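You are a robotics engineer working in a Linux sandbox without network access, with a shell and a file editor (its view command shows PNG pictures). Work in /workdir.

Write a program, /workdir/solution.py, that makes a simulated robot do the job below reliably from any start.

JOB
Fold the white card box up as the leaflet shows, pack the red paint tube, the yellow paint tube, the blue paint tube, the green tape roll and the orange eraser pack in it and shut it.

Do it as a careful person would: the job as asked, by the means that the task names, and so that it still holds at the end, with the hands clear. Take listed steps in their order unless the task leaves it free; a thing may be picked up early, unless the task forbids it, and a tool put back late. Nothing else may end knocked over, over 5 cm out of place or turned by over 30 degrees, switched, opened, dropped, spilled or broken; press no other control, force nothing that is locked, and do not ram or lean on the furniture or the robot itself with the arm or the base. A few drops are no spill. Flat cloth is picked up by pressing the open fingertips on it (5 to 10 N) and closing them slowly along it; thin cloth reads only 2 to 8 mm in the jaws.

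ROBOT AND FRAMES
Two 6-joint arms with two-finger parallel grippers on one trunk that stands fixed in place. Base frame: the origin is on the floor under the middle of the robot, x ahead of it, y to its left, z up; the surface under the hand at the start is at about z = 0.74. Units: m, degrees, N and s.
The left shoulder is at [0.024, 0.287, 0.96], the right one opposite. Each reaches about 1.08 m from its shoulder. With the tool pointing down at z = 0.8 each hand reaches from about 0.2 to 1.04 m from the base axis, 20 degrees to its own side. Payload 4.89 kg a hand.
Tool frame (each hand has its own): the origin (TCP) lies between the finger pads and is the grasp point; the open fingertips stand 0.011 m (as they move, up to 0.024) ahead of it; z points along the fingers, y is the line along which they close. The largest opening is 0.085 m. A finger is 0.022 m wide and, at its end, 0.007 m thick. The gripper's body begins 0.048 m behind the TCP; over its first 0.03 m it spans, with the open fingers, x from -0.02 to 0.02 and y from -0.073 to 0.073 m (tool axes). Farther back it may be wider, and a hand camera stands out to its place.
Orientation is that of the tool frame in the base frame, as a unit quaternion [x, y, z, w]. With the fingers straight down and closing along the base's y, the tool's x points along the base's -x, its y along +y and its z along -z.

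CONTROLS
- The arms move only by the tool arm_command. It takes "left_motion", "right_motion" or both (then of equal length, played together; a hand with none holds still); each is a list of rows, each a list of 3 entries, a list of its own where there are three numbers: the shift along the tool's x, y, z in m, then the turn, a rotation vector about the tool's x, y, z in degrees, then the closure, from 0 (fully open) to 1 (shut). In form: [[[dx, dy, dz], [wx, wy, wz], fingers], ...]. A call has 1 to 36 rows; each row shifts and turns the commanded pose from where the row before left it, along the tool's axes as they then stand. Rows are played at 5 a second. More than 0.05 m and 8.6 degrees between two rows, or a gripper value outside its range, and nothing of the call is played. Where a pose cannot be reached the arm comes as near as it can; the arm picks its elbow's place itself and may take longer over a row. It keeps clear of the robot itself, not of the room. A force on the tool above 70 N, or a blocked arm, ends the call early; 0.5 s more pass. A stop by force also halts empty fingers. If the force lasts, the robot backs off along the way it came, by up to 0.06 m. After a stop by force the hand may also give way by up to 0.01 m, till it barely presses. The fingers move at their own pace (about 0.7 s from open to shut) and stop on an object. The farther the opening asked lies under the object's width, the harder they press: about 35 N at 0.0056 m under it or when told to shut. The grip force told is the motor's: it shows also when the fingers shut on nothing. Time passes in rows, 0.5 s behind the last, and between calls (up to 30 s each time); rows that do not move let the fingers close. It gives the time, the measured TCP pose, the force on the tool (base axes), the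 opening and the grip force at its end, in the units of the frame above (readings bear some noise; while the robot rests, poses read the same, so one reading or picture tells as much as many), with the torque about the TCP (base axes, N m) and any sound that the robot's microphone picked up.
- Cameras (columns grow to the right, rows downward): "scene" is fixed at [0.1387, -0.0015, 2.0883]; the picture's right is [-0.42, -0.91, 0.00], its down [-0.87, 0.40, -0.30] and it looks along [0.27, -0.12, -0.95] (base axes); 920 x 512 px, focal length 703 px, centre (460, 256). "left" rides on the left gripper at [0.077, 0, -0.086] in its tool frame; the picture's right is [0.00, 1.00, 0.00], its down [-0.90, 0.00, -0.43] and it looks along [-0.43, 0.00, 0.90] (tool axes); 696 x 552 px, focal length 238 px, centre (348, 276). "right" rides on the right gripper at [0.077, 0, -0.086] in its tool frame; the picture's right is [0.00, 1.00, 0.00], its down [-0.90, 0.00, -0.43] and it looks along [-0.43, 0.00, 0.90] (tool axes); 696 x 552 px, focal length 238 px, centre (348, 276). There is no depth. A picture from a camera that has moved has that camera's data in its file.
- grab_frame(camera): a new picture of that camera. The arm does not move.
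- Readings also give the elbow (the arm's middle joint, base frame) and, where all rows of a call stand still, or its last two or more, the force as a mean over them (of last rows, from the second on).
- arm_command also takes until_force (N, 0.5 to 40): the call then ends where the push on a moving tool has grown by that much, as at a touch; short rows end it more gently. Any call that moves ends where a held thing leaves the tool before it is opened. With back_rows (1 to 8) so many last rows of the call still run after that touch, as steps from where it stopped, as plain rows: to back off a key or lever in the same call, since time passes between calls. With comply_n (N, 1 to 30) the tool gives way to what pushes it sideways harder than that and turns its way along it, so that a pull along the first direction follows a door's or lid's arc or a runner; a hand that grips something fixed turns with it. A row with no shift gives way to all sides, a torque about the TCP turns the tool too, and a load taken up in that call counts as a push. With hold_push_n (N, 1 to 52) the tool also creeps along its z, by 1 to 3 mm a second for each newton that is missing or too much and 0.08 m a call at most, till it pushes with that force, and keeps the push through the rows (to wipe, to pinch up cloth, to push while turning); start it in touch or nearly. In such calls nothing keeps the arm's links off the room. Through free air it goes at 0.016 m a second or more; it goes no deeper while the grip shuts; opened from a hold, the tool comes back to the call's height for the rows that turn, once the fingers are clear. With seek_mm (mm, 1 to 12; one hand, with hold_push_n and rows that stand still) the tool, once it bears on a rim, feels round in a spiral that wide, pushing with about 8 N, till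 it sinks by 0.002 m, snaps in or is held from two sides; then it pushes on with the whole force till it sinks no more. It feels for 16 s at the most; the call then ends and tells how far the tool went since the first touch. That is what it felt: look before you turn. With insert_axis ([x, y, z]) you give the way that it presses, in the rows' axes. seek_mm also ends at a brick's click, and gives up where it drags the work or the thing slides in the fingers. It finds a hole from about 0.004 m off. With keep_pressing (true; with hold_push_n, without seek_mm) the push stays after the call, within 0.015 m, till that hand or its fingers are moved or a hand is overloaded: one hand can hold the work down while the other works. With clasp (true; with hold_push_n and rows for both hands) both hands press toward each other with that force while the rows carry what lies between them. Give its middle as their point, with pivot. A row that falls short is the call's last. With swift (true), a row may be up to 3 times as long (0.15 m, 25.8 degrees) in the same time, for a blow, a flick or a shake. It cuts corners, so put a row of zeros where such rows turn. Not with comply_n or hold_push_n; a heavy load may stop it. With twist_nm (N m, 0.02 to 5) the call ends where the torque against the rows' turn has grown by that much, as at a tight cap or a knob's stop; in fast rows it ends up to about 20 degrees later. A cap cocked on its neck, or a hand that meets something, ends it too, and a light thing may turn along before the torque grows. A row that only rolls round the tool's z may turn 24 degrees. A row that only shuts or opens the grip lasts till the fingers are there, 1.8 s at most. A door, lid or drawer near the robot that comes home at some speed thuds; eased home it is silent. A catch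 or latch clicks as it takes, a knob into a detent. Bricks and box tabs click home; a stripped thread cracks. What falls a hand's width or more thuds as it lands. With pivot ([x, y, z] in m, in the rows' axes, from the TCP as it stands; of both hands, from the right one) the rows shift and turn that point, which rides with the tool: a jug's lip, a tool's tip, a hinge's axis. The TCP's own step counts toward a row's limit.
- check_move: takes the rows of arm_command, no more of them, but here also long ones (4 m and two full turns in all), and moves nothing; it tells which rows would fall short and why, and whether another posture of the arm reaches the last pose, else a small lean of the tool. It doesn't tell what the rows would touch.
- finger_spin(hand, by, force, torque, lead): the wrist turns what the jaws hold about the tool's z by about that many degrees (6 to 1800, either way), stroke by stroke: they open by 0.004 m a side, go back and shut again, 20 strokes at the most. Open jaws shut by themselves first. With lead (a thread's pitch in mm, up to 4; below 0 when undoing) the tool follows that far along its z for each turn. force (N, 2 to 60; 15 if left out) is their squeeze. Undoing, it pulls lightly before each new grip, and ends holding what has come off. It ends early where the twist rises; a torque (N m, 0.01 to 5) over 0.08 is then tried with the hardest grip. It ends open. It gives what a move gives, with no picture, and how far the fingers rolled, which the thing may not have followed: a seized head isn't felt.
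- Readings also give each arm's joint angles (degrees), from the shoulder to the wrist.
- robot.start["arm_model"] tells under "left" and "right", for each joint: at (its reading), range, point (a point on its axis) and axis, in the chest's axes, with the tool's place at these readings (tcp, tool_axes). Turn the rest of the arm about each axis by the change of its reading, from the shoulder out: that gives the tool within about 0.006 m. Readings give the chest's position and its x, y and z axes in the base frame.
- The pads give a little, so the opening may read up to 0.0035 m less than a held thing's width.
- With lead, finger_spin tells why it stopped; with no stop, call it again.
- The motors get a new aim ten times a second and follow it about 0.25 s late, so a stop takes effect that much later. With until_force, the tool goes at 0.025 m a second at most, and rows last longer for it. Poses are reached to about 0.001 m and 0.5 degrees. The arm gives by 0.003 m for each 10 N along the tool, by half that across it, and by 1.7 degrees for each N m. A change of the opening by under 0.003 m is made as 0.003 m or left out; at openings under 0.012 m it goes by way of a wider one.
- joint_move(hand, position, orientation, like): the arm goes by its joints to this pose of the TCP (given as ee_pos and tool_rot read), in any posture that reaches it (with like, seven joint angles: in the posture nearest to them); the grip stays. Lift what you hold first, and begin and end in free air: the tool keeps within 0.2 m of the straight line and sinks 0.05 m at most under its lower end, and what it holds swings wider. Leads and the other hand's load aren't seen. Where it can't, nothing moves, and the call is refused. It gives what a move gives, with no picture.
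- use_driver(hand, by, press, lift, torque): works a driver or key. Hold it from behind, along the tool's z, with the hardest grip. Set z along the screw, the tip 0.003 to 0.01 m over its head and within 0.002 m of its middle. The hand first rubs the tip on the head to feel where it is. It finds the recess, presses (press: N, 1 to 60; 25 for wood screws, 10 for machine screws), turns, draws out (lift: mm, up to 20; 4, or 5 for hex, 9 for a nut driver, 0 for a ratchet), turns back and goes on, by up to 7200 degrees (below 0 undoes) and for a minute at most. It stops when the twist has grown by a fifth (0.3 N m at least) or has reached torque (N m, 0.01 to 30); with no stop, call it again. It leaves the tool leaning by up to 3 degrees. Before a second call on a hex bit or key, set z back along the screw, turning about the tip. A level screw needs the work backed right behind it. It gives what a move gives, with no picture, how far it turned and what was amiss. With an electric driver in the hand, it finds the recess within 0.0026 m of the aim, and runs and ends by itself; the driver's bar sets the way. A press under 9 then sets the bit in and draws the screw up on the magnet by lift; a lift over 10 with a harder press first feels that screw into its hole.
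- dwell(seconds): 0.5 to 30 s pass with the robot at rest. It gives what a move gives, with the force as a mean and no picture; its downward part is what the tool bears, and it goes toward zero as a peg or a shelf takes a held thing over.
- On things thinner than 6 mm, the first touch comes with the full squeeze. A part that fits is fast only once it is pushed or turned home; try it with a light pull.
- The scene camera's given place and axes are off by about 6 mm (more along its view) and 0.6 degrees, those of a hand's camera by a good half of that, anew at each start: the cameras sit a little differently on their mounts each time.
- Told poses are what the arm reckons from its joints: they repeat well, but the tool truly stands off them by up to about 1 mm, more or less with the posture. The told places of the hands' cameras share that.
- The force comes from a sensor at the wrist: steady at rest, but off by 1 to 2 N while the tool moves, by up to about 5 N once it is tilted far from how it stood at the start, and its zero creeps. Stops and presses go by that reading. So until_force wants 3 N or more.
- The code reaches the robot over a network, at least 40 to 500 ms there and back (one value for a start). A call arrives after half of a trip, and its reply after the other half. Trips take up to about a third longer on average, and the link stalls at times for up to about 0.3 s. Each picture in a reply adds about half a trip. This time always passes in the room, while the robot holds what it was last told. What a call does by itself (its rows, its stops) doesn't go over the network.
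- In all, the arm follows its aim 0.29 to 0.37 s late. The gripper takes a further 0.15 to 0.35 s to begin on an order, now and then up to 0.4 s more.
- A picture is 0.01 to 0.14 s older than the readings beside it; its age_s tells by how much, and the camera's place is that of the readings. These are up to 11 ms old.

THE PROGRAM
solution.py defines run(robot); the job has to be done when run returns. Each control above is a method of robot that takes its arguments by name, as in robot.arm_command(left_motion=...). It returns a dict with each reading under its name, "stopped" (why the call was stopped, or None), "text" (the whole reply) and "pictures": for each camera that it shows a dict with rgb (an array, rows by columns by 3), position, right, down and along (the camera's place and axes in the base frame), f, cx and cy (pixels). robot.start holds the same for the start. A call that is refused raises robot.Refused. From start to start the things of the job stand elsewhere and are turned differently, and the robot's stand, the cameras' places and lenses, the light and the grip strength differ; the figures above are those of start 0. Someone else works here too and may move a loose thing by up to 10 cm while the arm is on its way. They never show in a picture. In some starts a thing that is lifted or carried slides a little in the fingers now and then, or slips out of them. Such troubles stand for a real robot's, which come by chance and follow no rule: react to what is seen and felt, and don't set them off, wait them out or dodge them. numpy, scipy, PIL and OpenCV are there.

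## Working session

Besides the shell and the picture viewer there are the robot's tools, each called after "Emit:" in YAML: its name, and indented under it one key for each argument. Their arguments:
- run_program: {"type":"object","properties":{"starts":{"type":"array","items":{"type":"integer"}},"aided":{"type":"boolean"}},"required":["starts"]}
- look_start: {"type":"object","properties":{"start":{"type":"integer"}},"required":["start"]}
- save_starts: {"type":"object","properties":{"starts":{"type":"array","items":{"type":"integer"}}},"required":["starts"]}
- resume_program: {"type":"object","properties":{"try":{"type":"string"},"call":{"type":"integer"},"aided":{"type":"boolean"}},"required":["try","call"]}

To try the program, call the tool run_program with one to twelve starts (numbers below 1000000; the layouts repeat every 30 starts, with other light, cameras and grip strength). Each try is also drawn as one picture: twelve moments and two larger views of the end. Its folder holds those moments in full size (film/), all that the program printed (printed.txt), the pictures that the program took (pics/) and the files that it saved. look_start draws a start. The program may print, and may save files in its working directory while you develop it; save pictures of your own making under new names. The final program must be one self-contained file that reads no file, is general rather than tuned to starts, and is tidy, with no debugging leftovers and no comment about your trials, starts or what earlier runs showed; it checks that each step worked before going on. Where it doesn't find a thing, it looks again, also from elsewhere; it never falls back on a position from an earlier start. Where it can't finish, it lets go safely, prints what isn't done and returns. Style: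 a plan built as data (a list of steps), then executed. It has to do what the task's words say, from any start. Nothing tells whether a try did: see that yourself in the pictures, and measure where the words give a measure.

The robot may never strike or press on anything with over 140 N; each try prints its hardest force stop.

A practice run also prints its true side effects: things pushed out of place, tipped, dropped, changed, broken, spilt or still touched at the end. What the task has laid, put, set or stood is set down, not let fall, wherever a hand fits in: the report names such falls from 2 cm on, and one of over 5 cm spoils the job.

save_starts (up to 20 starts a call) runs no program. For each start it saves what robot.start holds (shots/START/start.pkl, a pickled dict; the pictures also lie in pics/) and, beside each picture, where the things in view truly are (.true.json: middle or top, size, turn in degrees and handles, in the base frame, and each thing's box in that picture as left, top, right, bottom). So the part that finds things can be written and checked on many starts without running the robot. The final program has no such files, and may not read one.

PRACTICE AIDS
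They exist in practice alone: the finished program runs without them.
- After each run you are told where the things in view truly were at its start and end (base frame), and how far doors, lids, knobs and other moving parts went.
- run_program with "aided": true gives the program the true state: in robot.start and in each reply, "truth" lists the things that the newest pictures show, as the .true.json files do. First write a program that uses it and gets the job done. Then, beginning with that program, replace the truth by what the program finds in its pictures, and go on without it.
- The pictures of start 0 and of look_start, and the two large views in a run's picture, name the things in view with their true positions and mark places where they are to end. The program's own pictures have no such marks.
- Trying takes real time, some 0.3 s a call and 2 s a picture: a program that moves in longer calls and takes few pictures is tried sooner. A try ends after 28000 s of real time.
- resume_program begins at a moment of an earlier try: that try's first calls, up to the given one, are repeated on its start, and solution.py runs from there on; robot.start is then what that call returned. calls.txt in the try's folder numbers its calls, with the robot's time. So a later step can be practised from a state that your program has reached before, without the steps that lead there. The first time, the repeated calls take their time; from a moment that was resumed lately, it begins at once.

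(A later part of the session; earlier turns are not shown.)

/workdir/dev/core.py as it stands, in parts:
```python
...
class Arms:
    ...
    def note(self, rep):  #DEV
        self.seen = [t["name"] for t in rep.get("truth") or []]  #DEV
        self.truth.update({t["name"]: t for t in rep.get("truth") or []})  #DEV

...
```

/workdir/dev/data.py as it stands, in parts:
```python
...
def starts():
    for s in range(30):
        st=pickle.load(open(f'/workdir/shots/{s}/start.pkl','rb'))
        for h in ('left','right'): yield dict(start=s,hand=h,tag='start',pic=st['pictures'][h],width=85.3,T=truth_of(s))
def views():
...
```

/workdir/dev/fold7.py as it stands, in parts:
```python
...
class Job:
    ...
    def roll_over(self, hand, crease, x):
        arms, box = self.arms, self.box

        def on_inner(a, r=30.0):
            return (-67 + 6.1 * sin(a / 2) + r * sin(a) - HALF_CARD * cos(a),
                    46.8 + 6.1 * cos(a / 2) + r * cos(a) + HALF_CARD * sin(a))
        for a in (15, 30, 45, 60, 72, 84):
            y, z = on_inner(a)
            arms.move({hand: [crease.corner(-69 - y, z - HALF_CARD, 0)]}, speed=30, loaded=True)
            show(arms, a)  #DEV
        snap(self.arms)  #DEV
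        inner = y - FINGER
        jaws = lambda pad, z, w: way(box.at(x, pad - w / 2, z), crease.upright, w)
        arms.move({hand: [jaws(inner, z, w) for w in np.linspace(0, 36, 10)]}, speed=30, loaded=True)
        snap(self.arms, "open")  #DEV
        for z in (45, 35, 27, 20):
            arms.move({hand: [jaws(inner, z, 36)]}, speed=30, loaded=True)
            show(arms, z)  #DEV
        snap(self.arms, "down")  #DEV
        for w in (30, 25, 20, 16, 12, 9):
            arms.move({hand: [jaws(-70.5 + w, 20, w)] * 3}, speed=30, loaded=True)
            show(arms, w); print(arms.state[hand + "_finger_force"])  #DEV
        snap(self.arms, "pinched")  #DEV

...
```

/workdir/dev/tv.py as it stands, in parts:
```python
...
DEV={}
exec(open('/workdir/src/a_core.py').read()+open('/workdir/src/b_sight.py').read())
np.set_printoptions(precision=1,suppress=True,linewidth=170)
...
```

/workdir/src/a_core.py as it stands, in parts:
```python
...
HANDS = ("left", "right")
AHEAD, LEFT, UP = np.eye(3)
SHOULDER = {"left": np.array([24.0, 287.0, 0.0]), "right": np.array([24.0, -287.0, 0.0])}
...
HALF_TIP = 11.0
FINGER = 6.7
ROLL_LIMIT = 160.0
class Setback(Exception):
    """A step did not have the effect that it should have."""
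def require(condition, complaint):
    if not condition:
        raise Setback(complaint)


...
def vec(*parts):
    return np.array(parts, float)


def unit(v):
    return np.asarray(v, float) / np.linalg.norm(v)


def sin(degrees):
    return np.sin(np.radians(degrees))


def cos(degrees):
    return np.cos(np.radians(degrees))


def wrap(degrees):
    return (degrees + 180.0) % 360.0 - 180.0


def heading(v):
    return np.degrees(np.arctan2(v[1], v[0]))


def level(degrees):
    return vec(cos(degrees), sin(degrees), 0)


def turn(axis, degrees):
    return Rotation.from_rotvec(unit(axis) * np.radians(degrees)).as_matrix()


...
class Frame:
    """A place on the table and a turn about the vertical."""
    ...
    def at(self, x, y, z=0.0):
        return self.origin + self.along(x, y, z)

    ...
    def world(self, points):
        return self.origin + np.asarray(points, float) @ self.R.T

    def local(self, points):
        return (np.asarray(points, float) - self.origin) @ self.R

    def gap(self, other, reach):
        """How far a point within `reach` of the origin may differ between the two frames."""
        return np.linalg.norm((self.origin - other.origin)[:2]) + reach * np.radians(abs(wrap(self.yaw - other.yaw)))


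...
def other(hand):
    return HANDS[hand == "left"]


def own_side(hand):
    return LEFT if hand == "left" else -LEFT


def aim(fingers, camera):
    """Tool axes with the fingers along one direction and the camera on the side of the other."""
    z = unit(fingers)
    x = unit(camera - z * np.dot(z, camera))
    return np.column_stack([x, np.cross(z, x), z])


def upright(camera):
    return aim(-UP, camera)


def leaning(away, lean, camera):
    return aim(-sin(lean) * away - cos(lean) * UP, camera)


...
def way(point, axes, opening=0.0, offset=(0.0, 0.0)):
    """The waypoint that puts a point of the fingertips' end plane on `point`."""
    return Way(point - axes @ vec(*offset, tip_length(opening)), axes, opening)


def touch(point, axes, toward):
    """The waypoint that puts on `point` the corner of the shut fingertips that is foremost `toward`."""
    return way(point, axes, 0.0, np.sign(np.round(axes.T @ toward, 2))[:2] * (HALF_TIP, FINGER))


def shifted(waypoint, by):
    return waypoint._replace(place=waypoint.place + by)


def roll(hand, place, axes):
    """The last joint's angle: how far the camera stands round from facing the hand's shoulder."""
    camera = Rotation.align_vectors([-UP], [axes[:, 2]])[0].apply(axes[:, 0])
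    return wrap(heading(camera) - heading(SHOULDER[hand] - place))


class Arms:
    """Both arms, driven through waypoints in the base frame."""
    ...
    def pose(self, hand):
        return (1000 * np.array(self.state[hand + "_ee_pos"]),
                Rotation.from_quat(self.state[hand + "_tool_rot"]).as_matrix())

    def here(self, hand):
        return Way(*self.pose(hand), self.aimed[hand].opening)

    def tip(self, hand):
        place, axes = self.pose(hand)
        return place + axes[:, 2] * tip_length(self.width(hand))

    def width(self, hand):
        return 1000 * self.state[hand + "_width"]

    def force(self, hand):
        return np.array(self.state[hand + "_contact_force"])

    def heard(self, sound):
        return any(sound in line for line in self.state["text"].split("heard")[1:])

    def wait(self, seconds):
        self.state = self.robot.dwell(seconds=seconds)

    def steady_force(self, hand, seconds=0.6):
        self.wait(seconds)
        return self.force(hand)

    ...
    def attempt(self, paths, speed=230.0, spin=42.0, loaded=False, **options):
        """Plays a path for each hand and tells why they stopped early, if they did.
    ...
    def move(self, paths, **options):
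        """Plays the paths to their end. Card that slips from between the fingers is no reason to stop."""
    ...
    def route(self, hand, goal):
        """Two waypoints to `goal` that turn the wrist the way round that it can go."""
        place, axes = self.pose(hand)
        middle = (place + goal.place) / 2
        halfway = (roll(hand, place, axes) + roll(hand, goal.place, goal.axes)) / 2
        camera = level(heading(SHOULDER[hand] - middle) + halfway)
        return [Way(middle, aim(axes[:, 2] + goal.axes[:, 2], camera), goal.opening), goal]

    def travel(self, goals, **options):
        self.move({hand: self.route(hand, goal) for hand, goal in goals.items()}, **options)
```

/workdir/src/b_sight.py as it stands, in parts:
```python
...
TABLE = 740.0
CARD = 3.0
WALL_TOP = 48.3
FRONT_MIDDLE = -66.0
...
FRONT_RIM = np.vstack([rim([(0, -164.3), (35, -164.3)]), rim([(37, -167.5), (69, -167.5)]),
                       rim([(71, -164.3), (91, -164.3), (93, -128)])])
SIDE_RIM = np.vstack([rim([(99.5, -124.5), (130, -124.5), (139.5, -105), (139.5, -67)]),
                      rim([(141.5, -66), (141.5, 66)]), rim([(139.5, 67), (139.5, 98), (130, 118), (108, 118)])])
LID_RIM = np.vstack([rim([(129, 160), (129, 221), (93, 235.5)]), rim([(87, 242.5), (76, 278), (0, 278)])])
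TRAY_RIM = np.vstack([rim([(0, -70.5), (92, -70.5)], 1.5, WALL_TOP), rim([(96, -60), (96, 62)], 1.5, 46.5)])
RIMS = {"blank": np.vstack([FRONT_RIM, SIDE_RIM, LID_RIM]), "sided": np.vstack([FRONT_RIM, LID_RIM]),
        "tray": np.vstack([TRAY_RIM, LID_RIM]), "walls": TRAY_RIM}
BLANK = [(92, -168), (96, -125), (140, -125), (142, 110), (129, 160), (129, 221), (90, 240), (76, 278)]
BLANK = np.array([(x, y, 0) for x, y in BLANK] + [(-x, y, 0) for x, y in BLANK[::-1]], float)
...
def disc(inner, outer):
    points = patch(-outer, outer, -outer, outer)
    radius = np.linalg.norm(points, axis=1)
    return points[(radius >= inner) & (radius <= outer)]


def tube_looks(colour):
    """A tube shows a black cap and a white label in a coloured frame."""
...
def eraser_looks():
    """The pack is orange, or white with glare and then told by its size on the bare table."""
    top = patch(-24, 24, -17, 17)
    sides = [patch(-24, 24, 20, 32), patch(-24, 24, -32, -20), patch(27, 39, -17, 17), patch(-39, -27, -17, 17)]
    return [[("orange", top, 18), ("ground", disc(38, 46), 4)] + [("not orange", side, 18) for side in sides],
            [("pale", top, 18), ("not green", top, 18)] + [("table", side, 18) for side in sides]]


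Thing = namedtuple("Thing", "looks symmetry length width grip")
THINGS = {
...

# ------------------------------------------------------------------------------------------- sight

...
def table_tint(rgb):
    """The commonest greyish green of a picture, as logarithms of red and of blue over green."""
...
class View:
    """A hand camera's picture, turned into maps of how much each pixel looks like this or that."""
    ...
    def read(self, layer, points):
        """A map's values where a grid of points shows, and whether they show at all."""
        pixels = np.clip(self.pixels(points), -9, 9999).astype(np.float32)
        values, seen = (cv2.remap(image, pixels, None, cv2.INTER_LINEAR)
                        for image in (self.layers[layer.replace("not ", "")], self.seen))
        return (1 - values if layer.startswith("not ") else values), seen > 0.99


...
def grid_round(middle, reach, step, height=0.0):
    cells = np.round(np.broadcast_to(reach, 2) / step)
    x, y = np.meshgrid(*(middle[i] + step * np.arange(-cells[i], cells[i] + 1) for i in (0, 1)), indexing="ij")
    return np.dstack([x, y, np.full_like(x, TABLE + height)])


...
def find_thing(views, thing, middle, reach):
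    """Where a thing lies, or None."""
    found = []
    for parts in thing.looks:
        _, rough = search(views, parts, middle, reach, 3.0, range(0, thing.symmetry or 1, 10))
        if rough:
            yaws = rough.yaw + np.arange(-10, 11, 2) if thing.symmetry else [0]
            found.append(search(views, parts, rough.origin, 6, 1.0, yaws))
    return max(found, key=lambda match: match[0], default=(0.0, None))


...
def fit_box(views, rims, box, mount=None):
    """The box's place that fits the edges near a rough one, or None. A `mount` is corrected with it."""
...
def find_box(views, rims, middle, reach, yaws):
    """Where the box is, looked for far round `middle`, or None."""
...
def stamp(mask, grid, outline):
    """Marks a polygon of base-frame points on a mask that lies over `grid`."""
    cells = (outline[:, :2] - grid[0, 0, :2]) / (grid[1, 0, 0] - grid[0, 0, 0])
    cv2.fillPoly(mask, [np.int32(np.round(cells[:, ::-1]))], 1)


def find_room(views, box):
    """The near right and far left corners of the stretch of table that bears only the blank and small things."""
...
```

View /workdir/pics/m.png

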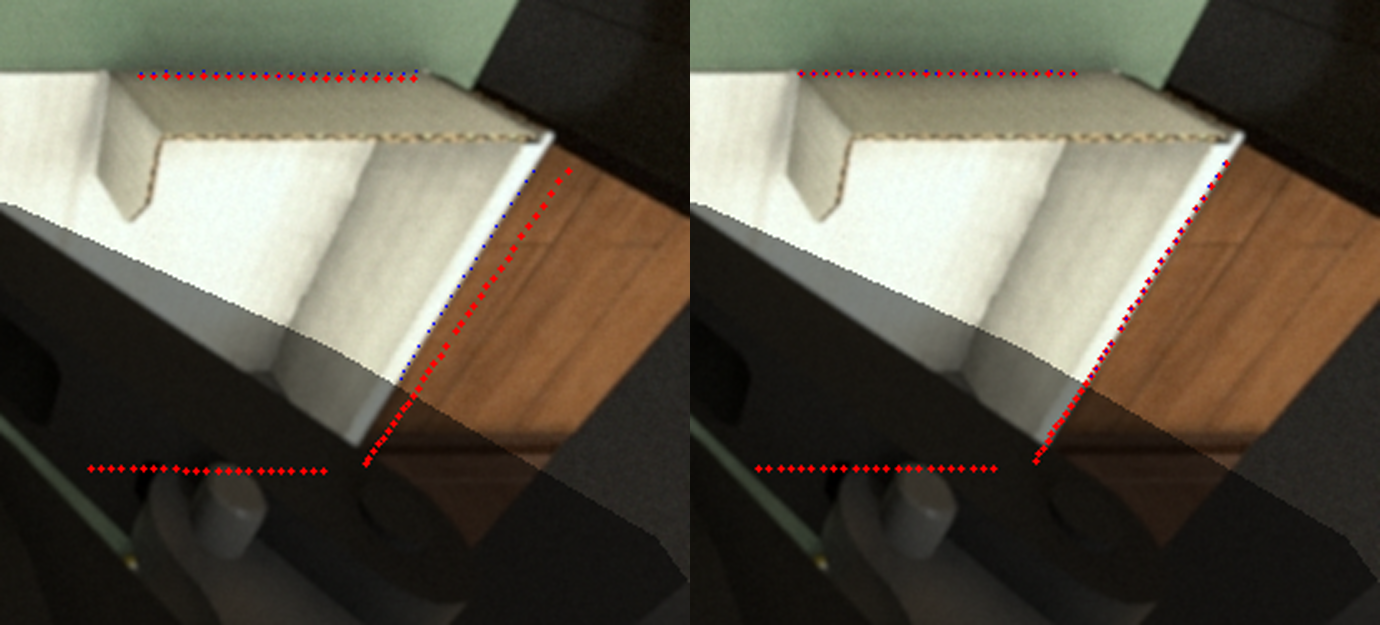

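```bash
cd /workdir; python3 - <<'E'
p='src/b_sight.py'; s=open(p).read()
a=s.index("RIMS = {"); b=s.index("BLANK = [")
s=s[:a]+'''FLAT_RIMS = {"front": FRONT_RIM, "lid": LID_RIM, 1: SIDE_RIM[SIDE_RIM[:, 0] > 0], -1: SIDE_RIM[SIDE_RIM[:, 0] < 0]}
RIMS = {"blank": np.vstack(list(FLAT_RIMS.values())), "walls": TRAY_RIM}  #DEV
'''+s[b:]
a=s.index("Thing = namedtuple"); b=s.index("# ------------------------------------------------------------------------------------------- sight")
s=s[:a]+'''def tape_looks():
    return [[("green", disc(15, 22), 18), ("not green", np.vstack([disc(0, 10), disc(26, 32)]), 18)]]


# `least` is the lowest score that counts as seen, `grip` the width under the jaws and `slot` the
# thing's place in the box: x, y and the turn of its length.
Thing = namedtuple("Thing", "looks least symmetry length width grip slot")
THINGS = {
    "red paint tube": Thing(tube_looks("red"), 0.08, 360, 87, 29, 22, (-60, 0, 90)),
    "yellow paint tube": Thing(tube_looks("yellow"), 0.08, 360, 87, 29, 22, (-29, 0, 90)),
    "blue paint tube": Thing(tube_looks("blue"), 0.08, 360, 87, 29, 22, (60, 0, 90)),
    "green tape roll": Thing(tape_looks(), 0.3, 0, 48, 48, 48, (15.5, 33, 0)),
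    "orange eraser pack": Thing(eraser_looks(), 0.25, 180, 50, 36, 36, (15.5, -25, 0)),
}


def footprint(thing, place, margin=0.0):
    return place.world(np.array([(1, 1, 0), (-1, 1, 0), (-1, -1, 0), (1, -1, 0)])
                       * (thing.length / 2 + margin, thing.width / 2 + margin, 0))


'''+s[b:]
s=s.replace('''    found = []
    for parts in thing.looks:''','''    found = [(thing.least, None)]
    for parts in thing.looks:''').replace('''    return max(found, key=lambda match: match[0], default=(0.0, None))''','''    DEV["score"] = max([0] + [match[0] for match in found[1:]])  #DEV
    return max(found, key=lambda match: match[0])[1]''')
open(p,'w').write(s)
E
cat > src/c_job.py <<'E'


# --------------------------------------------------------------------------------------------- job

HALF_CARD = CARD / 2
HEEL = (-HALF_TIP, 0)
BACK_HINGE = 69.0
LID_LENGTH = 128.2
SHAPE_MIDDLE = 104.0

# Pairs of fingertip places and camera headings from which the hands overlook the table.
LOOKOUTS = [{"left": ((560, 230, 1070), 90), "right": ((560, -190, 1070), -90)},
            {"left": ((620, 180, 1040), 170), "right": ((620, -160, 1040), -170)},
            {"left": ((480, 330, 1000), 60), "right": ((480, -280, 1000), -60)}]


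class Crease:
    """A crease whose panel lies towards `out`, and a shut hand that works on it from outside."""

    def __init__(self, hinge, out, camera):
        self.hinge, self.out, self.upright = hinge, out, upright(camera)
        self.nose = -(self.upright.T @ out)[:2] * (HALF_TIP, FINGER)

    def corner(self, reach, height, lean=0.0):
        """The fingertips' inner corner stands this far out from the crease and over it."""
        axes = turn(np.cross(UP, self.out), lean) @ self.upright
        return way(self.hinge + reach * self.out + height * UP, axes, 0.0, self.nose)

    def on_panel(self, angle, radius, lean):
        return self.corner(radius * cos(angle) + HALF_CARD * sin(angle),
                           radius * sin(angle) - HALF_CARD * cos(angle), lean)


class Job:
    """The steps of the job, and what is known of the table while they are done."""

    def __init__(self, robot):
        self.robot, self.arms = robot, Arms(robot)
        self.mounts, self.tints = {hand: np.zeros(6) for hand in HANDS}, {}
        self.rims = dict(FLAT_RIMS)
        self.box = self.room = self.sides = self.holding = self.carrying = None
        self.places, self.packed = {}, []
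        DEV["job"] = self  #DEV

    # ----- looking

    def look(self, hand):
        picture = self.robot.grab_frame(camera=hand)["pictures"][hand]
        if hand not in self.tints:
            self.tints[hand] = table_tint(picture["rgb"])
        return View(picture, self.arms.width(hand), self.tints[hand], self.mounts[hand])

    def outline(self):
        return np.vstack(list(self.rims.values()))

    def survey(self):
        """Finds the box, the free room and the things from above, from further lookouts if need be."""
        self.rise()
        views, box, places = [], None, {}
        wanted = [name for name in THINGS if name not in self.packed]
        for lookout in LOOKOUTS:
            self.arms.travel({hand: way(vec(*place), upright(level(camera))) for hand, (place, camera) in lookout.items()})
            views += [self.look(hand) for hand in HANDS]
            box = box or find_box(views, self.outline(), vec(580, 0), 320, range(0, 360, 4))
            if box:
                self.box = box
                self.room = find_room(views, box) if self.room is None else self.room
                reach = (self.room[1] - self.room[0]) / 2 + 50 * (len(views) - 2)
                for name in wanted:
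                    places[name] = places.get(name) or find_thing(views, THINGS[name], self.room.mean(axis=0), reach)
                if all(places.values()):
                    self.places = places
                    note("survey", self.room.ravel()); note_box(); [note_thing(n, p) for n, p in places.items()]  #DEV
                    return
        raise Setback("not found: " + ", ".join(name for name in wanted if not places[name]) if box else "the box is not found")

    def sight_box(self, hand):
        """Takes the box's place anew from a hand's picture, and tells by how much it had changed."""
        views, before = [self.look(hand)], self.box
        box = fit_box(views, self.outline(), before) or find_box(views, self.outline(), before.origin, 130,
                                                                 before.yaw + np.arange(-60, 61, 4))
        note("sight", hand, DEV["fit"])  #DEV
        require(box, "the box is not where it was")
        self.box = box
        note_box()  #DEV
        return box.gap(before, 100)

    def overlook(self, hand, y=0.0, height=170.0):
        """One hand looks down on the box while the other one keeps out of the way."""
        self.rise()
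        spot = self.box.at(0, y, height)
        home = unit(SHOULDER[hand] - spot * (1, 1, 0))
        self.arms.travel({hand: way(spot - 60 * home, upright(home)), other(hand): self.aside(other(hand))})
        self.sight_box(hand)

    def calibrate(self, hand):
        """Learns how a camera sits on its hand from pictures of the blank with the wrist turned three ways."""
        self.rise()
        views = []
        for y, height, twist in ((-10, 190, -80), (50, 130, 0), (110, 190, 80)):
            spot = self.box.at(0, y, height)
            camera = level(heading(SHOULDER[hand] - spot) + twist * own_side(hand)[1])
            self.arms.travel({hand: way(spot, upright(camera)), other(hand): self.aside(other(hand))})
            views.append(self.look(hand))
        box = fit_box(views, self.outline(), self.box, self.mounts[hand])
        note("mount", hand, np.round(self.mounts[hand], 2).tolist(), DEV["fit"])  #DEV
        singles = [box and fit_box([view], self.outline(), box) for view in views]
        if not all(single and single.gap(box, 100) < 1.5 for single in singles):
            self.mounts[hand][:] = 0
            raise Setback("the pictures of the blank disagree")
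        self.box = box
        note_box()  #DEV

    # ----- moving about

    def aside(self, hand):
        return way(vec(450, 0, TABLE + 260) + 400 * own_side(hand), upright(-AHEAD))

    def rise(self, hands=HANDS, height=130.0):
        """Lifts the hands straight off whatever they work on."""
        aims = {hand: self.arms.aimed[hand] for hand in hands}
        paths = {hand: [shifted(aim, (TABLE + height - aim.place[2]) * UP)] for hand, aim in aims.items()
                 if aim.place[2] < TABLE + height - 10}
        if paths:
            self.arms.move(paths, loaded=True)
        if self.holding and self.holding[0] in hands:
            self.holding = None

    def hold(self, hand, spot, away, lean, ready):
        """`hand` presses the card down at a spot of the box; the other one goes to `ready()` and looks.

        The holding hand leans `away`, with its camera on top if the wrist can turn that way."""
        arms, worker = self.arms, other(hand)
        if self.holding == (hand, spot):
            self.rise([worker])
            arms.travel({worker: ready()})
            return

        def over(height):
            point = self.box.at(*spot) + height * UP
            axes = leaning(away, lean, -away)
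            return touch(point, axes if abs(roll(hand, point, axes)) < ROLL_LIMIT else leaning(away, lean, away), -UP)

        self.rise()
        for _ in range(3):
            arms.travel({hand: over(110), worker: ready()})
            if self.sight_box(worker) < 8:
                break
        arms.move({hand: [over(10)]})
        arms.move({hand: [over(-12)]}, speed=30)
        self.holding = hand, spot
        note("hold", hand, tip(hand))  #DEV
        require(arms.force(hand)[2] > 15, "the holding hand met no card")
        require(self.sight_box(worker) < 8, "the box slid away from the holding hand")

    def lean_for(self, hand, away):
        """The direction nearest to `away` in which a hand can lean without getting in the other's way."""
        side = heading(own_side(hand))
        return level(side + np.clip(wrap(heading(away) - side), -45, 45))

    # ----- making room

    def cramped(self, box, sides, front):
        """By how much the table or the free room falls short for folding these parts at this place."""
        on_table, clear = [(x, y, 0) for x in (-96, 96) for y in (-69, 69)], list(BLANK + (0, 0, 0))
        for side in sides:
            on_table += [(side * 158, y, 0) for y in (-10, 10)]
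            clear += [(side * x, y, 0) for x, span in ((255, 45), (205, 135)) for y in (-span, span)]
        if front:
            on_table += [(x, -184, 0) for x in (-36, 36)]
            clear += [(x, -255, 0) for x in (-70, 70)]
        near = np.maximum(self.room[0], (320, -np.inf))
        return max(0, (near - box.world(on_table)[:, :2]).max(), (box.world(clear)[:, :2] + 12 - self.room[1]).max())

    def working_place(self):
        """The nearest place where the blank has room for all its folds."""
        places = [Frame(origin, self.box.yaw) for origin in grid_round(self.box.origin, 150, 6.0).reshape(-1, 3)]
        return min(places, key=lambda box: 30 * self.cramped(box, (-1, 1), True) + box.gap(self.box, 0))

    def clear_way(self):
        """Sets aside the things that lie on the blank or where it and the fingertips have to go."""
        grid = grid_round(self.room.mean(axis=0), (self.room[1] - self.room[0]) / 2, 3.0)
        busy, goal = np.zeros(grid.shape[:2], np.uint8), self.working_place()
        for origin in np.linspace(self.box.origin, goal.origin, 12):
            for outline in (BLANK, [(x, y, 0) for x, y in ((176, 14), (-176, 14), (-176, -14), (176, -14))],
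                            [(x, y, 0) for x, y in ((40, 0), (-40, 0), (-40, -192), (40, -192))]):
                stamp(busy, grid, Frame(origin, goal.yaw).world(outline))
        for name in list(self.places):
            masks = {key: np.zeros_like(busy) for key in self.places}
            for key, place in self.places.items():
                stamp(masks[key], grid, footprint(THINGS[key], place, 6))
            if (masks.pop(name) & busy).any():
                free = np.pad(1 - np.max([busy, *masks.values()], axis=0), 1)
                clearance = 3.0 * cv2.distanceTransform(free, cv2.DIST_L2, 5)[1:-1, 1:-1]
                cost = np.linalg.norm(grid - self.places[name].origin, axis=2) - 30 * np.minimum(clearance, 62)
                spot = grid[np.unravel_index(cost.argmin(), cost.shape)]
                hand = self.hand_for((spot + self.places[name].origin) / 2)
                yaw = self.pick(hand, name)
                self.put(hand, name, Frame(spot, yaw))

    def drag(self, hand, spot, along, goals):
        """Pinches a standing wall that runs `along` at a spot of the box, and slides the box through `goals`."""
        arms = self.arms

        def pinching(box, height=0.0, opening=5.0):
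            return way(box.at(*spot) + height * UP, upright(box.along(*along)), opening)

        self.rise()
        arms.travel({hand: pinching(self.box, 110, 28), other(hand): self.aside(other(hand))})
        self.sight_box(hand)
        arms.move({hand: [pinching(self.box, 30, 28)]})
        require(not arms.attempt({hand: [pinching(self.box, 0, 28)]}, until_force=5), "a finger landed on the wall")
        arms.move({hand: [pinching(self.box, 0, 0 if "front" in self.rims else 5)] * 6})
        note("pinch", tip(hand))  #DEV
        require(arms.width(hand) > 1, "the wall is not between the fingers")
        opening = arms.aimed[hand].opening
        arms.move({hand: [pinching(box, 0, opening) for box in goals(self.box)]}, speed=90, spin=25, loaded=True)
        self.box = goals(self.box)[-1]
        arms.move({hand: [pinching(self.box, 0, 28)] * 5 + [pinching(self.box, 110, 28)]}, loaded=True)
        self.sight_box(hand)

    def shift_blank(self):
        """Pulls the blank by its standing side to where the other folds have room."""
        if self.cramped(self.box, (-1, 1), True) > 3:
            side, goal = self.sides[0], self.working_place()
            if goal.gap(self.box, 0) > 3:
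                hand = self.side_hand(side)
                along = min(((0, 1), (0, -1)), key=lambda d: abs(roll(hand, self.box.origin, upright(self.box.along(*d)))))
                self.drag(hand, (side * 95.5, 0, 30), along, lambda box: [Frame(goal.origin, box.yaw)])
                require(self.box.gap(goal, 0) < 15, "the blank did not follow the hand")

    def square_up(self):
        """Slides the tray to the table's near edge and turns it so that its lid points away from the robot."""
        (near, right), (far, left) = self.room
        goal = Frame(vec(max(near + 85, far - 440, 385), np.clip(0, right + 230, left - 230), TABLE), -90)

        def goals(box):
            yaws = box.yaw + wrap(goal.yaw - box.yaw) * np.linspace(0, 1, 13)
            return [Frame(goal.at(0, SHAPE_MIDDLE) - turn(UP, yaw) @ vec(0, SHAPE_MIDDLE, 0), yaw) for yaw in yaws]

        def twist(choice):
            return max(abs(roll(choice[0], box.at(0, FRONT_MIDDLE), upright(box.along(choice[1], 0))))
                       for box in [self.box] + goals(self.box))

        hand, camera = min(((hand, camera) for hand in HANDS for camera in (-1, 1)), key=twist)
        self.drag(hand, (0, FRONT_MIDDLE, 30), (camera, 0), goals)
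        require(self.box.gap(goal, 100) < 25, "the tray did not follow the hand")

    # ----- folding

    def feel_edge(self, hand, crease, length):
        """Slides a fingertip over the table against a panel's edge and corrects the crease's place by it."""
        arms = self.arms
        arms.move({hand: [crease.corner(length + 7, 60), crease.corner(length + 7, 5)]})
        path = [crease.corner(length + 6, -2)]
        for reach in length - np.arange(3.5, 13, 3):
            arms.move({hand: path + [crease.corner(reach, -2)]}, speed=20, loaded=not path)
            path = []
            note("feel", round(length - reach, 1), tip(hand))  #DEV
            if arms.force(hand) @ crease.out > 5:
                crease.hinge = crease.hinge + crease.out * (crease.out @ (arms.pose(hand)[0] - crease.corner(length, -2).place))
                note("hinge", self.box.local(crease.hinge))  #DEV
                return True
        return False

    def pry(self, hand, crease, length, top=45, preload=6.5):
        """Raises a flat panel by its edge: a first lift leaves it ajar, a second one gets under it."""
        arms = self.arms
        if self.feel_edge(hand, crease, length):
            radius = length - preload
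            arc = [crease.on_panel(angle, radius, angle / 3) for angle in np.linspace(0, 28, 7)[1:]]
            arms.move({hand: [crease.corner(radius, -2)] * 2 + arc}, speed=20, loaded=True)
            note("first", tip(hand)); note_box()  #DEV
            arms.move({hand: [crease.on_panel(28, length + 4, 9), crease.corner(length + 5, 1)]}, speed=30, loaded=True)
        radius = length - 4
        arc = [crease.on_panel(angle, radius, min(angle, 20)) for angle in range(3, top + 1, 3)]
        arms.move({hand: [crease.corner(length + 3, -2)] + [crease.corner(radius, -2)] * 2 + arc}, speed=25)
        note("second", tip(hand)); note_box()  #DEV

    def overfold(self, hand, crease, radius, angle):
        """Bends a raised panel so far that it springs back to where it should stand."""
        arms = self.arms
        arc = [crease.on_panel(a, radius, np.clip(160 - a, 0, 20)) for a in np.linspace(70, angle, 12)]
        arms.move({hand: arc}, speed=40, loaded=True)
        pushed = arms.steady_force(hand, 6)
        note("over", tip(hand)); note_box()  #DEV
        arms.move({hand: arc[::-2] + [crease.on_panel(55, radius + 25, 20), crease.corner(radius + 15, 75, 10)]},
                  speed=60, loaded=True)
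        resistance = (pushed - arms.steady_force(hand)) @ (sin(angle) * crease.out - cos(angle) * UP)
        note("resistance", round(resistance, 1)); note_box()  #DEV
        require(resistance > 1.2, "the panel slipped off the finger")

    def side_hand(self, side):
        out = self.box.along(side, 0)
        hand = self.hand_for(self.box.origin + out)
        return hand if abs(roll(hand, self.box.at(side * 120, 0), upright(out))) < ROLL_LIMIT else other(hand)

    def hold_floor(self, side, ready):
        holder = other(self.side_hand(side))
        self.hold(holder, (-side * 25, 0, CARD), self.lean_for(holder, self.box.along(-side, 0)), 35, ready)

    def raise_side(self, order):
        """Stands a side up; the one with more room comes first."""
        self.sides = self.sides or sorted((1, -1), key=lambda side: self.cramped(self.box, [side], False))
        side = self.sides[order]
        hand = self.side_hand(side)

        def crease():
            return Crease(self.box.at(side * 96.5, 0, HALF_CARD), self.box.along(side, 0), self.box.along(side, 0))

        self.hold_floor(side, lambda: crease().corner(20, 140))
        self.rims.pop(side, None)
        fold = crease()
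        self.pry(hand, fold, 45)
        self.overfold(hand, fold, 39, 162)

    def fold_ear(self, order, end):
        """Sweeps an ear inwards round its crease. The finger rises on the way, to lift it over the slot."""
        arms, side = self.arms, self.sides[order]
        hand, angle = self.side_hand(side), 162 if end > 0 else 154

        def pushing(a, gap=0.0):
            box, lean = self.box, np.interp(a, (40, 85, 120), (90, 78, 82))
            flat, inward = box.along(0, end), box.along(-side * sin(lean), 0, cos(lean))
            hinge = box.at(side * 96.5, end * 65.6, HALF_CARD) + 16 * box.along(side * cos(lean), 0, sin(lean))
            behind = HALF_CARD + HALF_TIP * abs(cos(a)) + 8 * abs(sin(a)) + gap
            return way(hinge + 33 * (cos(a) * flat + sin(a) * inward) - behind * (cos(a) * inward - sin(a) * flat),
                       leaning(box.along(side, 0), 5, box.along(side, 0)))

        self.hold_floor(side, lambda: shifted(pushing(-45, 6), 125 * UP))
        arms.move({hand: [shifted(pushing(-45, 6), 48 * UP), pushing(-45, 6)]})
        arms.move({hand: [pushing(a) for a in np.linspace(-45, angle, 20)]}, speed=60)
        pushed = arms.steady_force(hand, 5)
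        note("ear", tip(hand)); note_box()  #DEV
        arms.move({hand: [pushing(a) for a in np.linspace(angle, 70, 7)[1:]] + [shifted(pushing(70), 48 * UP)]},
                  speed=80, loaded=True)
        resistance = (pushed - arms.steady_force(hand)) @ self.box.along(-side, 0)
        note("resistance", round(resistance, 2), self.box.R.T @ (pushed - arms.force(hand))); note_box()  #DEV

    def fold_front(self):
        """Stands the front wall up, rolls its inner half over the ears and presses the tabs home."""
        arms = self.arms
        choices = [(hand, np.sign(self.box.along(1, 0) @ (own_side(hand) - 0.8 * AHEAD))) for hand in HANDS[::-1]]
        hand, side = max(choices, key=lambda choice: own_side(choice[0]) @ self.box.along(0.4 * choice[1], -1))

        def crease():
            return Crease(self.box.at(24 * side, -69, HALF_CARD), self.box.along(0, -1), self.box.along(side, 0))

        self.hold(other(hand), (-42 * side, 10, CARD), unit(self.box.along(-0.4 * side, 1)), 25,
                  lambda: crease().corner(70, 140))
        fold = crease()
        self.rims.pop("front", None)
        self.pry(hand, fold, 95.3, top=48, preload=4.0)
        arms.move({hand: [fold.on_panel(*point) for point in ((55, 86, 20), (62, 82, 20), (70, 80, 20), (80, 80, 10),
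                                                              (90, 80, 10))]}, speed=40, loaded=True)
        note("front up", tip(hand)); note_box()  #DEV
        arc = [fold.corner(-2 - 6.1 * sin(a / 2) - 30 * sin(a) + HALF_CARD * cos(a),
                           45.3 + 6.1 * cos(a / 2) + 30 * cos(a) + HALF_CARD * sin(a)) for a in (15, 30, 45, 60, 72, 84)]
        arms.move({hand: arc}, speed=30, loaded=True)
        note("rolled", tip(hand)); note_box()  #DEV

        def jaws(inner, height, opening):
            """The inner pad stands this far inside the crease."""
            return way(fold.hinge - (inner - opening / 2) * fold.out + (height - HALF_CARD) * UP, fold.upright, opening)

        arms.move({hand: [jaws(29.1, 55.9, opening) for opening in np.linspace(0, 36, 10)]
                   + [jaws(29.1, 20, 36), jaws(28.5, 12, 30)]}, speed=30, loaded=True)
        note("straddled", tip(hand)); note_box()  #DEV
        for opening, height in ((26, 12), (22, 13.5), (18, 15.5), (15, 17), (12, 18), (9, 18)):
            arms.move({hand: [jaws(opening - 1.5, height, opening)] * 3}, speed=30, loaded=True)
            note("closing", tip(hand)); note_box()  #DEV
        arms.move({hand: [jaws(5.75, 18, 5.5)] * 4 + [jaws(5.75, 7, 5.5)]}, speed=20, loaded=True)
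        note("pushed", tip(hand)); note_box()  #DEV
        clicked = arms.heard("click")
        arms.move({hand: [jaws(13.5, 7, 21)] * 4 + [jaws(13.5, 62, 21), jaws(4, 62, 0)]}, speed=80, loaded=True)
        for height in (41, 38):
            arms.move({hand: [jaws(4, 52, 0), jaws(4, height, 0), jaws(4, height, 0)]}, speed=20, loaded=True)
            note("pressed", tip(hand)); note_box()  #DEV
            clicked = clicked or arms.heard("click")
            if clicked:
                break
        self.rise([hand])
        require(clicked, "the tabs did not click into their slots")
        self.rims["tray"] = TRAY_RIM

    # ----- packing

    def hand_for(self, point):
        return "left" if point[1] > self.box.origin[1] else "right"

    def grasp_yaw(self, hand, name):
        """The camera's heading for a grasp: along the thing, or for a round one with most room for the fingers."""
        place, thing = self.places[name], THINGS[name]
        home = heading(SHOULDER[hand] - place.origin)
        if thing.symmetry:
            return min((place.yaw, place.yaw + 180), key=lambda yaw: abs(wrap(yaw - home)))
        others = np.vstack([self.box.world(TRAY_RIM[:, :3] * (0.9, 0.9, 0))]
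                           + [footprint(THINGS[key], at) for key, at in self.places.items() if key != name])

        def room(yaw):
            fingers = Frame(place.origin, yaw).world([(0, -40, 0), (0, 40, 0)])
            return min(60, np.linalg.norm(others[:, None] - fingers, axis=2).min()) - abs(yaw - home) / 100

        return max(home + np.arange(-90, 90, 15), key=room)

    def pick(self, hand, name):
        """Takes a thing up, looking at it on the way down, and tells the heading that it is held at."""
        arms, thing = self.arms, THINGS[name]
        opening = thing.width + 20

        def over(height, opening=opening):
            return way(self.places[name].origin + height * UP, upright(level(self.grasp_yaw(hand, name))), opening)

        self.rise()
        heights = [120, 55]
        for _ in range(6):
            arms.travel({hand: over(heights[0]), other(hand): self.aside(other(hand))})
            seen = find_thing([self.look(hand)], thing, self.places[name].origin, 125)
            note_thing(name, seen, heights[0])  #DEV
            require(seen, f"the {name} is not where it was")
            change, self.places[name] = np.linalg.norm(seen.origin - self.places[name].origin), seen
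            if change > 12:
                self.rise([hand], 140)
            heights = [120, 55] if change > 12 else heights[1:]
            if not heights:
                break
        require(not heights, f"the {name} does not lie still")
        yaw = self.grasp_yaw(hand, name)
        arms.move({hand: [over(28)]}, speed=120)
        require(not arms.attempt({hand: [over(4.5)]}, until_force=5), f"a finger landed on something by the {name}")
        grasp = arms.here(hand)._replace(opening=thing.grip - 5)
        arms.move({hand: [grasp] * 6})
        note("gripped", tip(hand), arms.state[hand + "_finger_force"]); note_thing(name, seen)  #DEV
        self.carrying = hand
        require(-3.5 < arms.width(hand) - thing.grip < 8, f"the {name} is not between the fingers")
        clear = 14 * unit(seen.origin - self.box.at(0, 50)) if "front" in self.rims else 0 * UP
        stop = arms.attempt({hand: [shifted(grasp, clear + 2 * UP), shifted(grasp, clear + 65 * UP)]}, speed=100)
        note("lifted", tip(hand), stop); note_thing(name, seen)  #DEV
        require(not stop, f"the {name} slipped out")
        return yaw

    def put(self, hand, name, place, floor=0.0):
        """Sets the held thing down by feel with its length along the place's x, lets go and looks at it."""
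        arms, thing = self.arms, THINGS[name]
        axes = min((upright(place.along(s, 0)) for s in (1, -1)), key=lambda axes: abs(roll(hand, place.origin, axes)))

        def over(height, opening=thing.grip - 5):
            return way(place.origin + (floor + height) * UP, axes, opening)

        stop = arms.attempt({hand: arms.route(hand, over(70))}, speed=160)
        note("carried", tip(hand), stop); note_thing(name, place)  #DEV
        require(not stop and arms.width(hand) > thing.grip - 3.5, f"the {name} slipped out")
        arms.attempt({hand: [over(3)]}, until_force=5)
        note("down", tip(hand), arms.state["stopped"]); note_thing(name, place)  #DEV
        require(arms.tip(hand)[2] < TABLE + floor + 30, f"the {name} landed on a wall")
        released = arms.here(hand)._replace(opening=arms.width(hand) + 7)
        arms.move({hand: [released] * 5 + [shifted(released, 30 * UP)]}, speed=60)
        self.carrying = None
        arms.move({hand: [over(120, released.opening)]})
        seen = find_thing([self.look(hand)], thing, place.origin, 40)
        note_thing(name, seen, "put")  #DEV
        require(seen, f"the {name} is not where it was put")
        self.places[name] = seen

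    def pack(self, name):
        hand = self.hand_for(self.places[name].origin)
        self.pick(hand, name)
        x, y, turned = THINGS[name].slot
        self.put(hand, name, Frame(self.box.at(x, y), self.box.yaw + turned), CARD)
        x, y, _ = self.box.local(self.places.pop(name).origin)
        require(abs(x) < 75 and abs(y) < 45, f"the {name} is not in the box")
        self.packed.append(name)

    # ----- shutting

    def crease_lid_flap(self, hinge, out, camera, length, angle, spot, away):
        """Creases a wing or the tuck flap while the lid is held flat on the table."""
        hand = "left" if out == (-1, 0) else "right"

        def crease():
            return Crease(self.box.at(*hinge, HALF_CARD), self.box.along(*out), self.box.along(*camera))

        self.hold(other(hand), (*spot, CARD), self.box.along(*away), 35, lambda: crease().corner(15, 140))
        fold = crease()
        self.pry(hand, fold, length)
        self.overfold(hand, fold, length - 6, angle)

    def fold_wing(self, side):
        self.crease_lid_flap((side * 92.3, 190), (side, 0), (side, 0), 36.7, 166, (-side * 20, 180), (-side, 0))
        self.rims["lid"] = self.rims["lid"][self.rims["lid"][:, 0] * side < 92]

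    def fold_flap(self):
        self.crease_lid_flap((30, 242), (0, 1), (0, -1), 36, 107, (-35, 160), (-1, 0))
        self.rims.pop("lid")

    def hold_corner(self, ready):
        self.hold("left", (-88, -67, WALL_TOP), self.box.along(-1, 0), 35, ready)

    def raise_back(self):
        """Takes the lid by its flap and swings it up about the back wall's crease, which then stays ajar."""
        arms = self.arms

        def flap(angle, opening, off=0.0):
            box = self.box
            swing, up = turn(box.along(1, 0), angle), box.along(0, cos(62), sin(62))
            return way(box.at(0, BACK_HINGE, HALF_CARD) + swing @ (box.along(0, 173) + (16 + off) * up),
                       swing @ aim(-up, box.along(1, 0)), opening)

        self.overlook("right")
        self.hold_corner(lambda: way(self.box.at(0, 40, 170), upright(self.box.along(1, 0))))
        arms.travel({"right": flap(0, 25, 70)})
        arms.move({"right": [flap(0, 25)] + [flap(0, 0)] * 5})
        note("flap pinched", tip("right")); note_box()  #DEV
        require(arms.width("right") > 1, "the flap is not between the fingers")
        arms.move({"right": [flap(angle, 0) for angle in range(5, 76, 5)]}, speed=100, loaded=True)
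        arms.wait(2)
        note("swung", tip("right")); note_box()  #DEV
        require(arms.width("right") > 1, "the flap slipped out")
        arms.move({"right": [flap(angle, 0) for angle in np.linspace(75, 30, 8)[1:]]}, speed=100, loaded=True)
        arms.move({"right": [flap(30, 25)] * 4 + [flap(30, 25, 50)]}, loaded=True)
        note("let go"); note_box()  #DEV

    def ridge(self, ajar, bend, radius, opening=50.0, push=0.0):
        """Open fingers astride the flap's crease: the near one on the flap, the far one on the lid."""
        box = self.box
        down = vec(-cos(ajar - bend), sin(ajar - bend))
        point = (vec(BACK_HINGE + push - LID_LENGTH * cos(ajar), 46.3 + LID_LENGTH * sin(ajar)) + radius * down
                 + HALF_CARD * vec(down[1], -down[0]))
        lean = np.degrees(np.arcsin((radius * sin(bend) + HALF_CARD * (1 - cos(bend))) / 50)) - ajar if radius > 0 else 0
        return self.near_finger(*point, lean, opening)

    def near_finger(self, y, z, lean, opening=50.0):
        across = self.box.along(1, 0)
        return way(self.box.at(0, y, z), turn(across, lean) @ upright(across), opening, (0, opening / 2))

    def shut(self):
        """Pushes the lid over, bends the flap in between two fingers and presses it down inside the front wall."""
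        arms, box = self.arms, self.box
        back = Crease(box.at(0, BACK_HINGE, HALF_CARD), box.along(0, 1), box.along(1, 0))
        lid = Crease(box.at(0, BACK_HINGE, 46.3), box.along(0, 1), box.along(1, 0))

        def behind(angle, lean=35, gap=0.0):
            flank = max(angle, 90 - lean)
            return back.corner(174 * cos(angle) - 18 * cos(flank) + gap, 174 * sin(angle) - 18 * sin(flank), lean)

        def backstop(x, y, z):
            away = unit(box.along(-1, 0.8))
            return touch(box.at(x, y, z), leaning(away, 35, -away), box.along(0, -1))

        arms.move({"right": [back.corner(185, 160, 20), behind(24, 35, 30), behind(24, 35, 8)]})
        arms.move({"right": [behind(a, np.interp(a, (45, 90), (35, 20))) for a in range(30, 91, 10)]
                   + [lid.on_panel(a, np.interp(a, (120, 155), (108, 118)), np.interp(a, (90, 135), (20, 0)))
                      for a in (100, 112, 124, 135, 145, 155)]}, speed=80, loaded=True)
        note("lid over", tip("right")); note_box()  #DEV
        arms.move({"right": SLIDE(self)}, speed=30, loaded=True)
        note("astride", tip("right")); note_box()  #DEV
        holder = arms.aimed["left"]
        arms.move({"left": [shifted(holder, 17 * UP), shifted(holder, 32 * UP + box.along(-37, 0))]}, speed=60, loaded=True)
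        self.holding = None
        arms.move({"left": [backstop(-140, 0, 70), backstop(-130, 90, 70), backstop(-15, 90, 32)]})
        arms.move({"left": [backstop(-15, 70.5, 32)]}, speed=30)
        note("backstop", tip("left")); note_box()  #DEV
        arms.move({"right": [self.ridge(ajar, bend, radius, push=push) for ajar, bend, radius, push in (
            (25, 85, 23, 3), (23, 103, 22, 5), (20, 106, 22, 5), (16, 104, 22, 5), (12, 101, 19, 4))]}, speed=30)
        note("in", tip("right")); note_box()  #DEV
        arms.move({"right": [self.ridge(8.5, 97, 13, push=1), self.near_finger(-63.5, 52, -1), self.near_finger(-63.5, 52, -5),
                             self.near_finger(-63.5, 51.5, -6)]}, speed=30, loaded=True)
        arms.wait(6)
        note("pressed", tip("right")); note_box()  #DEV
        arms.move({"right": [shifted(arms.aimed["right"], 25 * UP)]}, speed=20, loaded=True)
        arms.move({"left": [backstop(-15, 90, 32)]}, speed=30)
        self.rise(height=200)
        note("clear"); note_box()  #DEV
E
cat > src/d_plan.py <<'E'


# -------------------------------------------------------------------------------------------- plan

Step = namedtuple("Step", "what action arguments", defaults=[()])

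PLAN = [
    Step("find the box and the things", Job.survey),
    *[Step(f"set up the {hand} camera", Job.calibrate, (hand,)) for hand in HANDS],
    Step("clear the way for folding", Job.clear_way),
    Step("stand the first side up", Job.raise_side, (0,)),
    Step("make room for the other folds", Job.shift_blank),
    Step("stand the second side up", Job.raise_side, (1,)),
    *[Step(f"fold the {which} side's {where} ear in", Job.fold_ear, (order, end))
      for order, which in ((1, "second"), (0, "first")) for end, where in ((1, "back"), (-1, "front"))],
    Step("fold and lock the front wall", Job.fold_front),
    *[Step(f"pack the {name}", Job.pack, (name,)) for name in THINGS],
    Step("square the tray up", Job.square_up),
    Step("fold the lid's right wing", Job.fold_wing, (1,)),
    Step("fold the lid's left wing", Job.fold_wing, (-1,)),
    Step("fold the lid's flap", Job.fold_flap),
    Step("raise the back wall and the lid", Job.raise_back),
    Step("shut the lid", Job.shut),
]


def run(robot):
    robot = Spy(robot)  #DEV
    job = Job(robot)
    for step in PLAN[resume(job):DEV["last"]]:
        begin(step)  #DEV
        try:
            step.action(job, *step.arguments)
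        except Setback as setback:
            print(step.what, "failed:", setback); note("FAILED", setback)
            return
E
grep -n "ridge(27\|ridge(2[0-9],58" -r dev runs/03[5-9]*/*.py 2>/dev/null | head; ls runs/038*; sed -n 1,40p runs/038*/printed.txt | cut -c1-170
```

```text
runs/037_start8/solution.py:367:    a.move({hand:[ridge(27,58,-1,w) for w in np.linspace(0,W,8)]+[ridge(27,58,-1)]*2+[ridge(27,58,23)]},speed=40); snap(a,'on flap',('right',))
runs/038_start8/solution.py:367:    a.move({hand:[ridge(27,58,-1,w) for w in np.linspace(0,W,8)]+[ridge(27,58,-1)]*2+[ridge(27,58,23)]},speed=40); snap(a,'on flap',('right',))
runs/039_start8/solution.py:367:    a.move({hand:[ridge(27,58,-1,w) for w in np.linspace(0,W,8)]+[ridge(27,58,-1)]*2+[ridge(27,58,23)]},speed=40); snap(a,'on flap',('right',))
calls.txt
film
film.png
pics
printed.txt
solution.py
   (2) on flap box [0.441, 0.021, 0.742] -91.0 0 bw=91 fw=91 iw=89 llw=96 ls=90 l=62 lf=58 rlw=96 rs=91 wt=90
   (3) holder off box [0.441, 0.034, 0.741] -91.0 0 bw=91 fw=89 iw=89 llw=96 ls=90 l=62 lf=59 rlw=96 rs=91 wt=90
   (5) behind box [0.441, 0.034, 0.741] -91.0 0 bw=91 fw=89 iw=89 llw=96 ls=90 l=62 lf=59 rlw=96 rs=91 wt=90
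[6] t=350 r tip(-0.2 -37.0 86.9) e(-0.2 0.5 -0.0) F(1.3 -1.7 1.2) w50.0  
   (7) (26, 75) box [0.442, 0.034, 0.741] -91.0 0 bw=90 fw=89 iw=89 llw=96 ls=90 l=64 lf=72 rbe=94 rlw=96 rs=91 wt=90
[8] t=351 r tip(-0.6 -34.2 79.8) e(-0.6 -0.1 -0.6) F(1.8 -3.1 1.5) w50.4  
   (9) (24, 90) box [0.442, 0.034, 0.741] -91.0 0 bw=90 fw=89 iw=89 llw=96 ls=90 l=66 lf=84 rbe=94 rlw=96 rs=91 wt=90
[10] t=352 r tip(-0.4 -31.8 74.4) e(-0.3 -0.7 0.4) F(0.9 -5.4 3.4) w50.8  
   (11) (21, 101) box [0.441, 0.034, 0.741] -91.0 0 bw=88 fw=89 iw=89 llw=96 l=71 lf=91 rbe=94 rfe=90 rlw=96 rs=91 wt=90
[12] t=354 r tip(-0.2 -32.3 68.8) e(-0.2 -0.7 0.6) F(0.6 -5.4 3.8) w51.1  
   (13) (17, 103) box [0.441, 0.034, 0.741] -91.0 0 bw=88 fw=89 iw=89 llw=96 ls=90 l=75 lf=91 rbe=94 rlw=96 rs=91 wt=90
[14] t=355 r tip(-0.4 -32.3 66.5) e(-0.4 1.2 3.3) F(2.3 -2.7 9.4) w51.1  
   (15) (13, 99) box [0.441, 0.034, 0.741] -91.0 0 bw=88 fw=89 iw=89 llw=96 ls=90 l=76 lf=91 rbe=94 rlw=96 rs=91 wt=90
[16] t=356 r tip(-0.5 -35.7 67.3) e(-0.4 3.7 7.1) F(0.7 0.7 1.6) w50.0 stopped in row 2 (right hand): the held thing left the tool; the commanded pose is now the measured
   (17) 58 box [0.439, 0.034, 0.741] -91.0 0 bw=86 fw=89 iw=89 llw=96 ls=90 l=78 lf=90 rbe=94 rlw=96 rs=91 wt=90
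[18] t=358 r tip(-1.1 -34.6 67.2) e(-1.0 4.9 13.1) F(5.0 8.8 28.9) w55.3  
   (19) 54 box [0.438, 0.035, 0.741] -91.0 0 bw=91 fw=89 llw=96 ls=90 l=73 lf=95 rbe=93 rfe=90 rlw=96 rs=91 wt=94
[20] t=360 r tip(-0.7 -32.8 65.0) e(-0.7 6.7 15.9) F(3.8 12.1 36.4) w61.2  
   (21) 50 box [0.438, 0.035, 0.741] -91.0 0 bw=92 fw=90 llw=96 ls=90 l=72 lf=97 rbe=113 rfe=90 rlw=96 rs=90 wt=95
[23] t=368 r tip(0.1 -41.0 47.2) e(0.2 1.7 -22.9) F(0.3 -0.8 1.4) w49.7 stopped in row 1 (right hand): the held thing left the tool; the commanded pose is now the measure
   (24) up box [0.44, 0.034, 0.741] -91.0 0 bw=87 fw=89 iw=84 l=95 lf=85 rbe=89 rfe=90 rlw=95 rs=90 wt=95
   (25) stop off box [0.441, 0.034, 0.741] -91.0 0 bw=87 fw=89 iw=84 l=96 lf=84 rbe=89 rfe=90 rlw=95 rs=90 wt=95
   (27) clear box [0.441, 0.034, 0.742] -91.0 0 bw=87 fw=89 iw=84 l=96 lf=84 rbe=89 rlw=95 rs=90 wt=95
   (30) end box [0.441, 0.034, 0.742] -91.0 0 bw=87 fw=89 iw=84 l=96 lf=84 rbe=89 rlw=95 rs=90 wt=95
```

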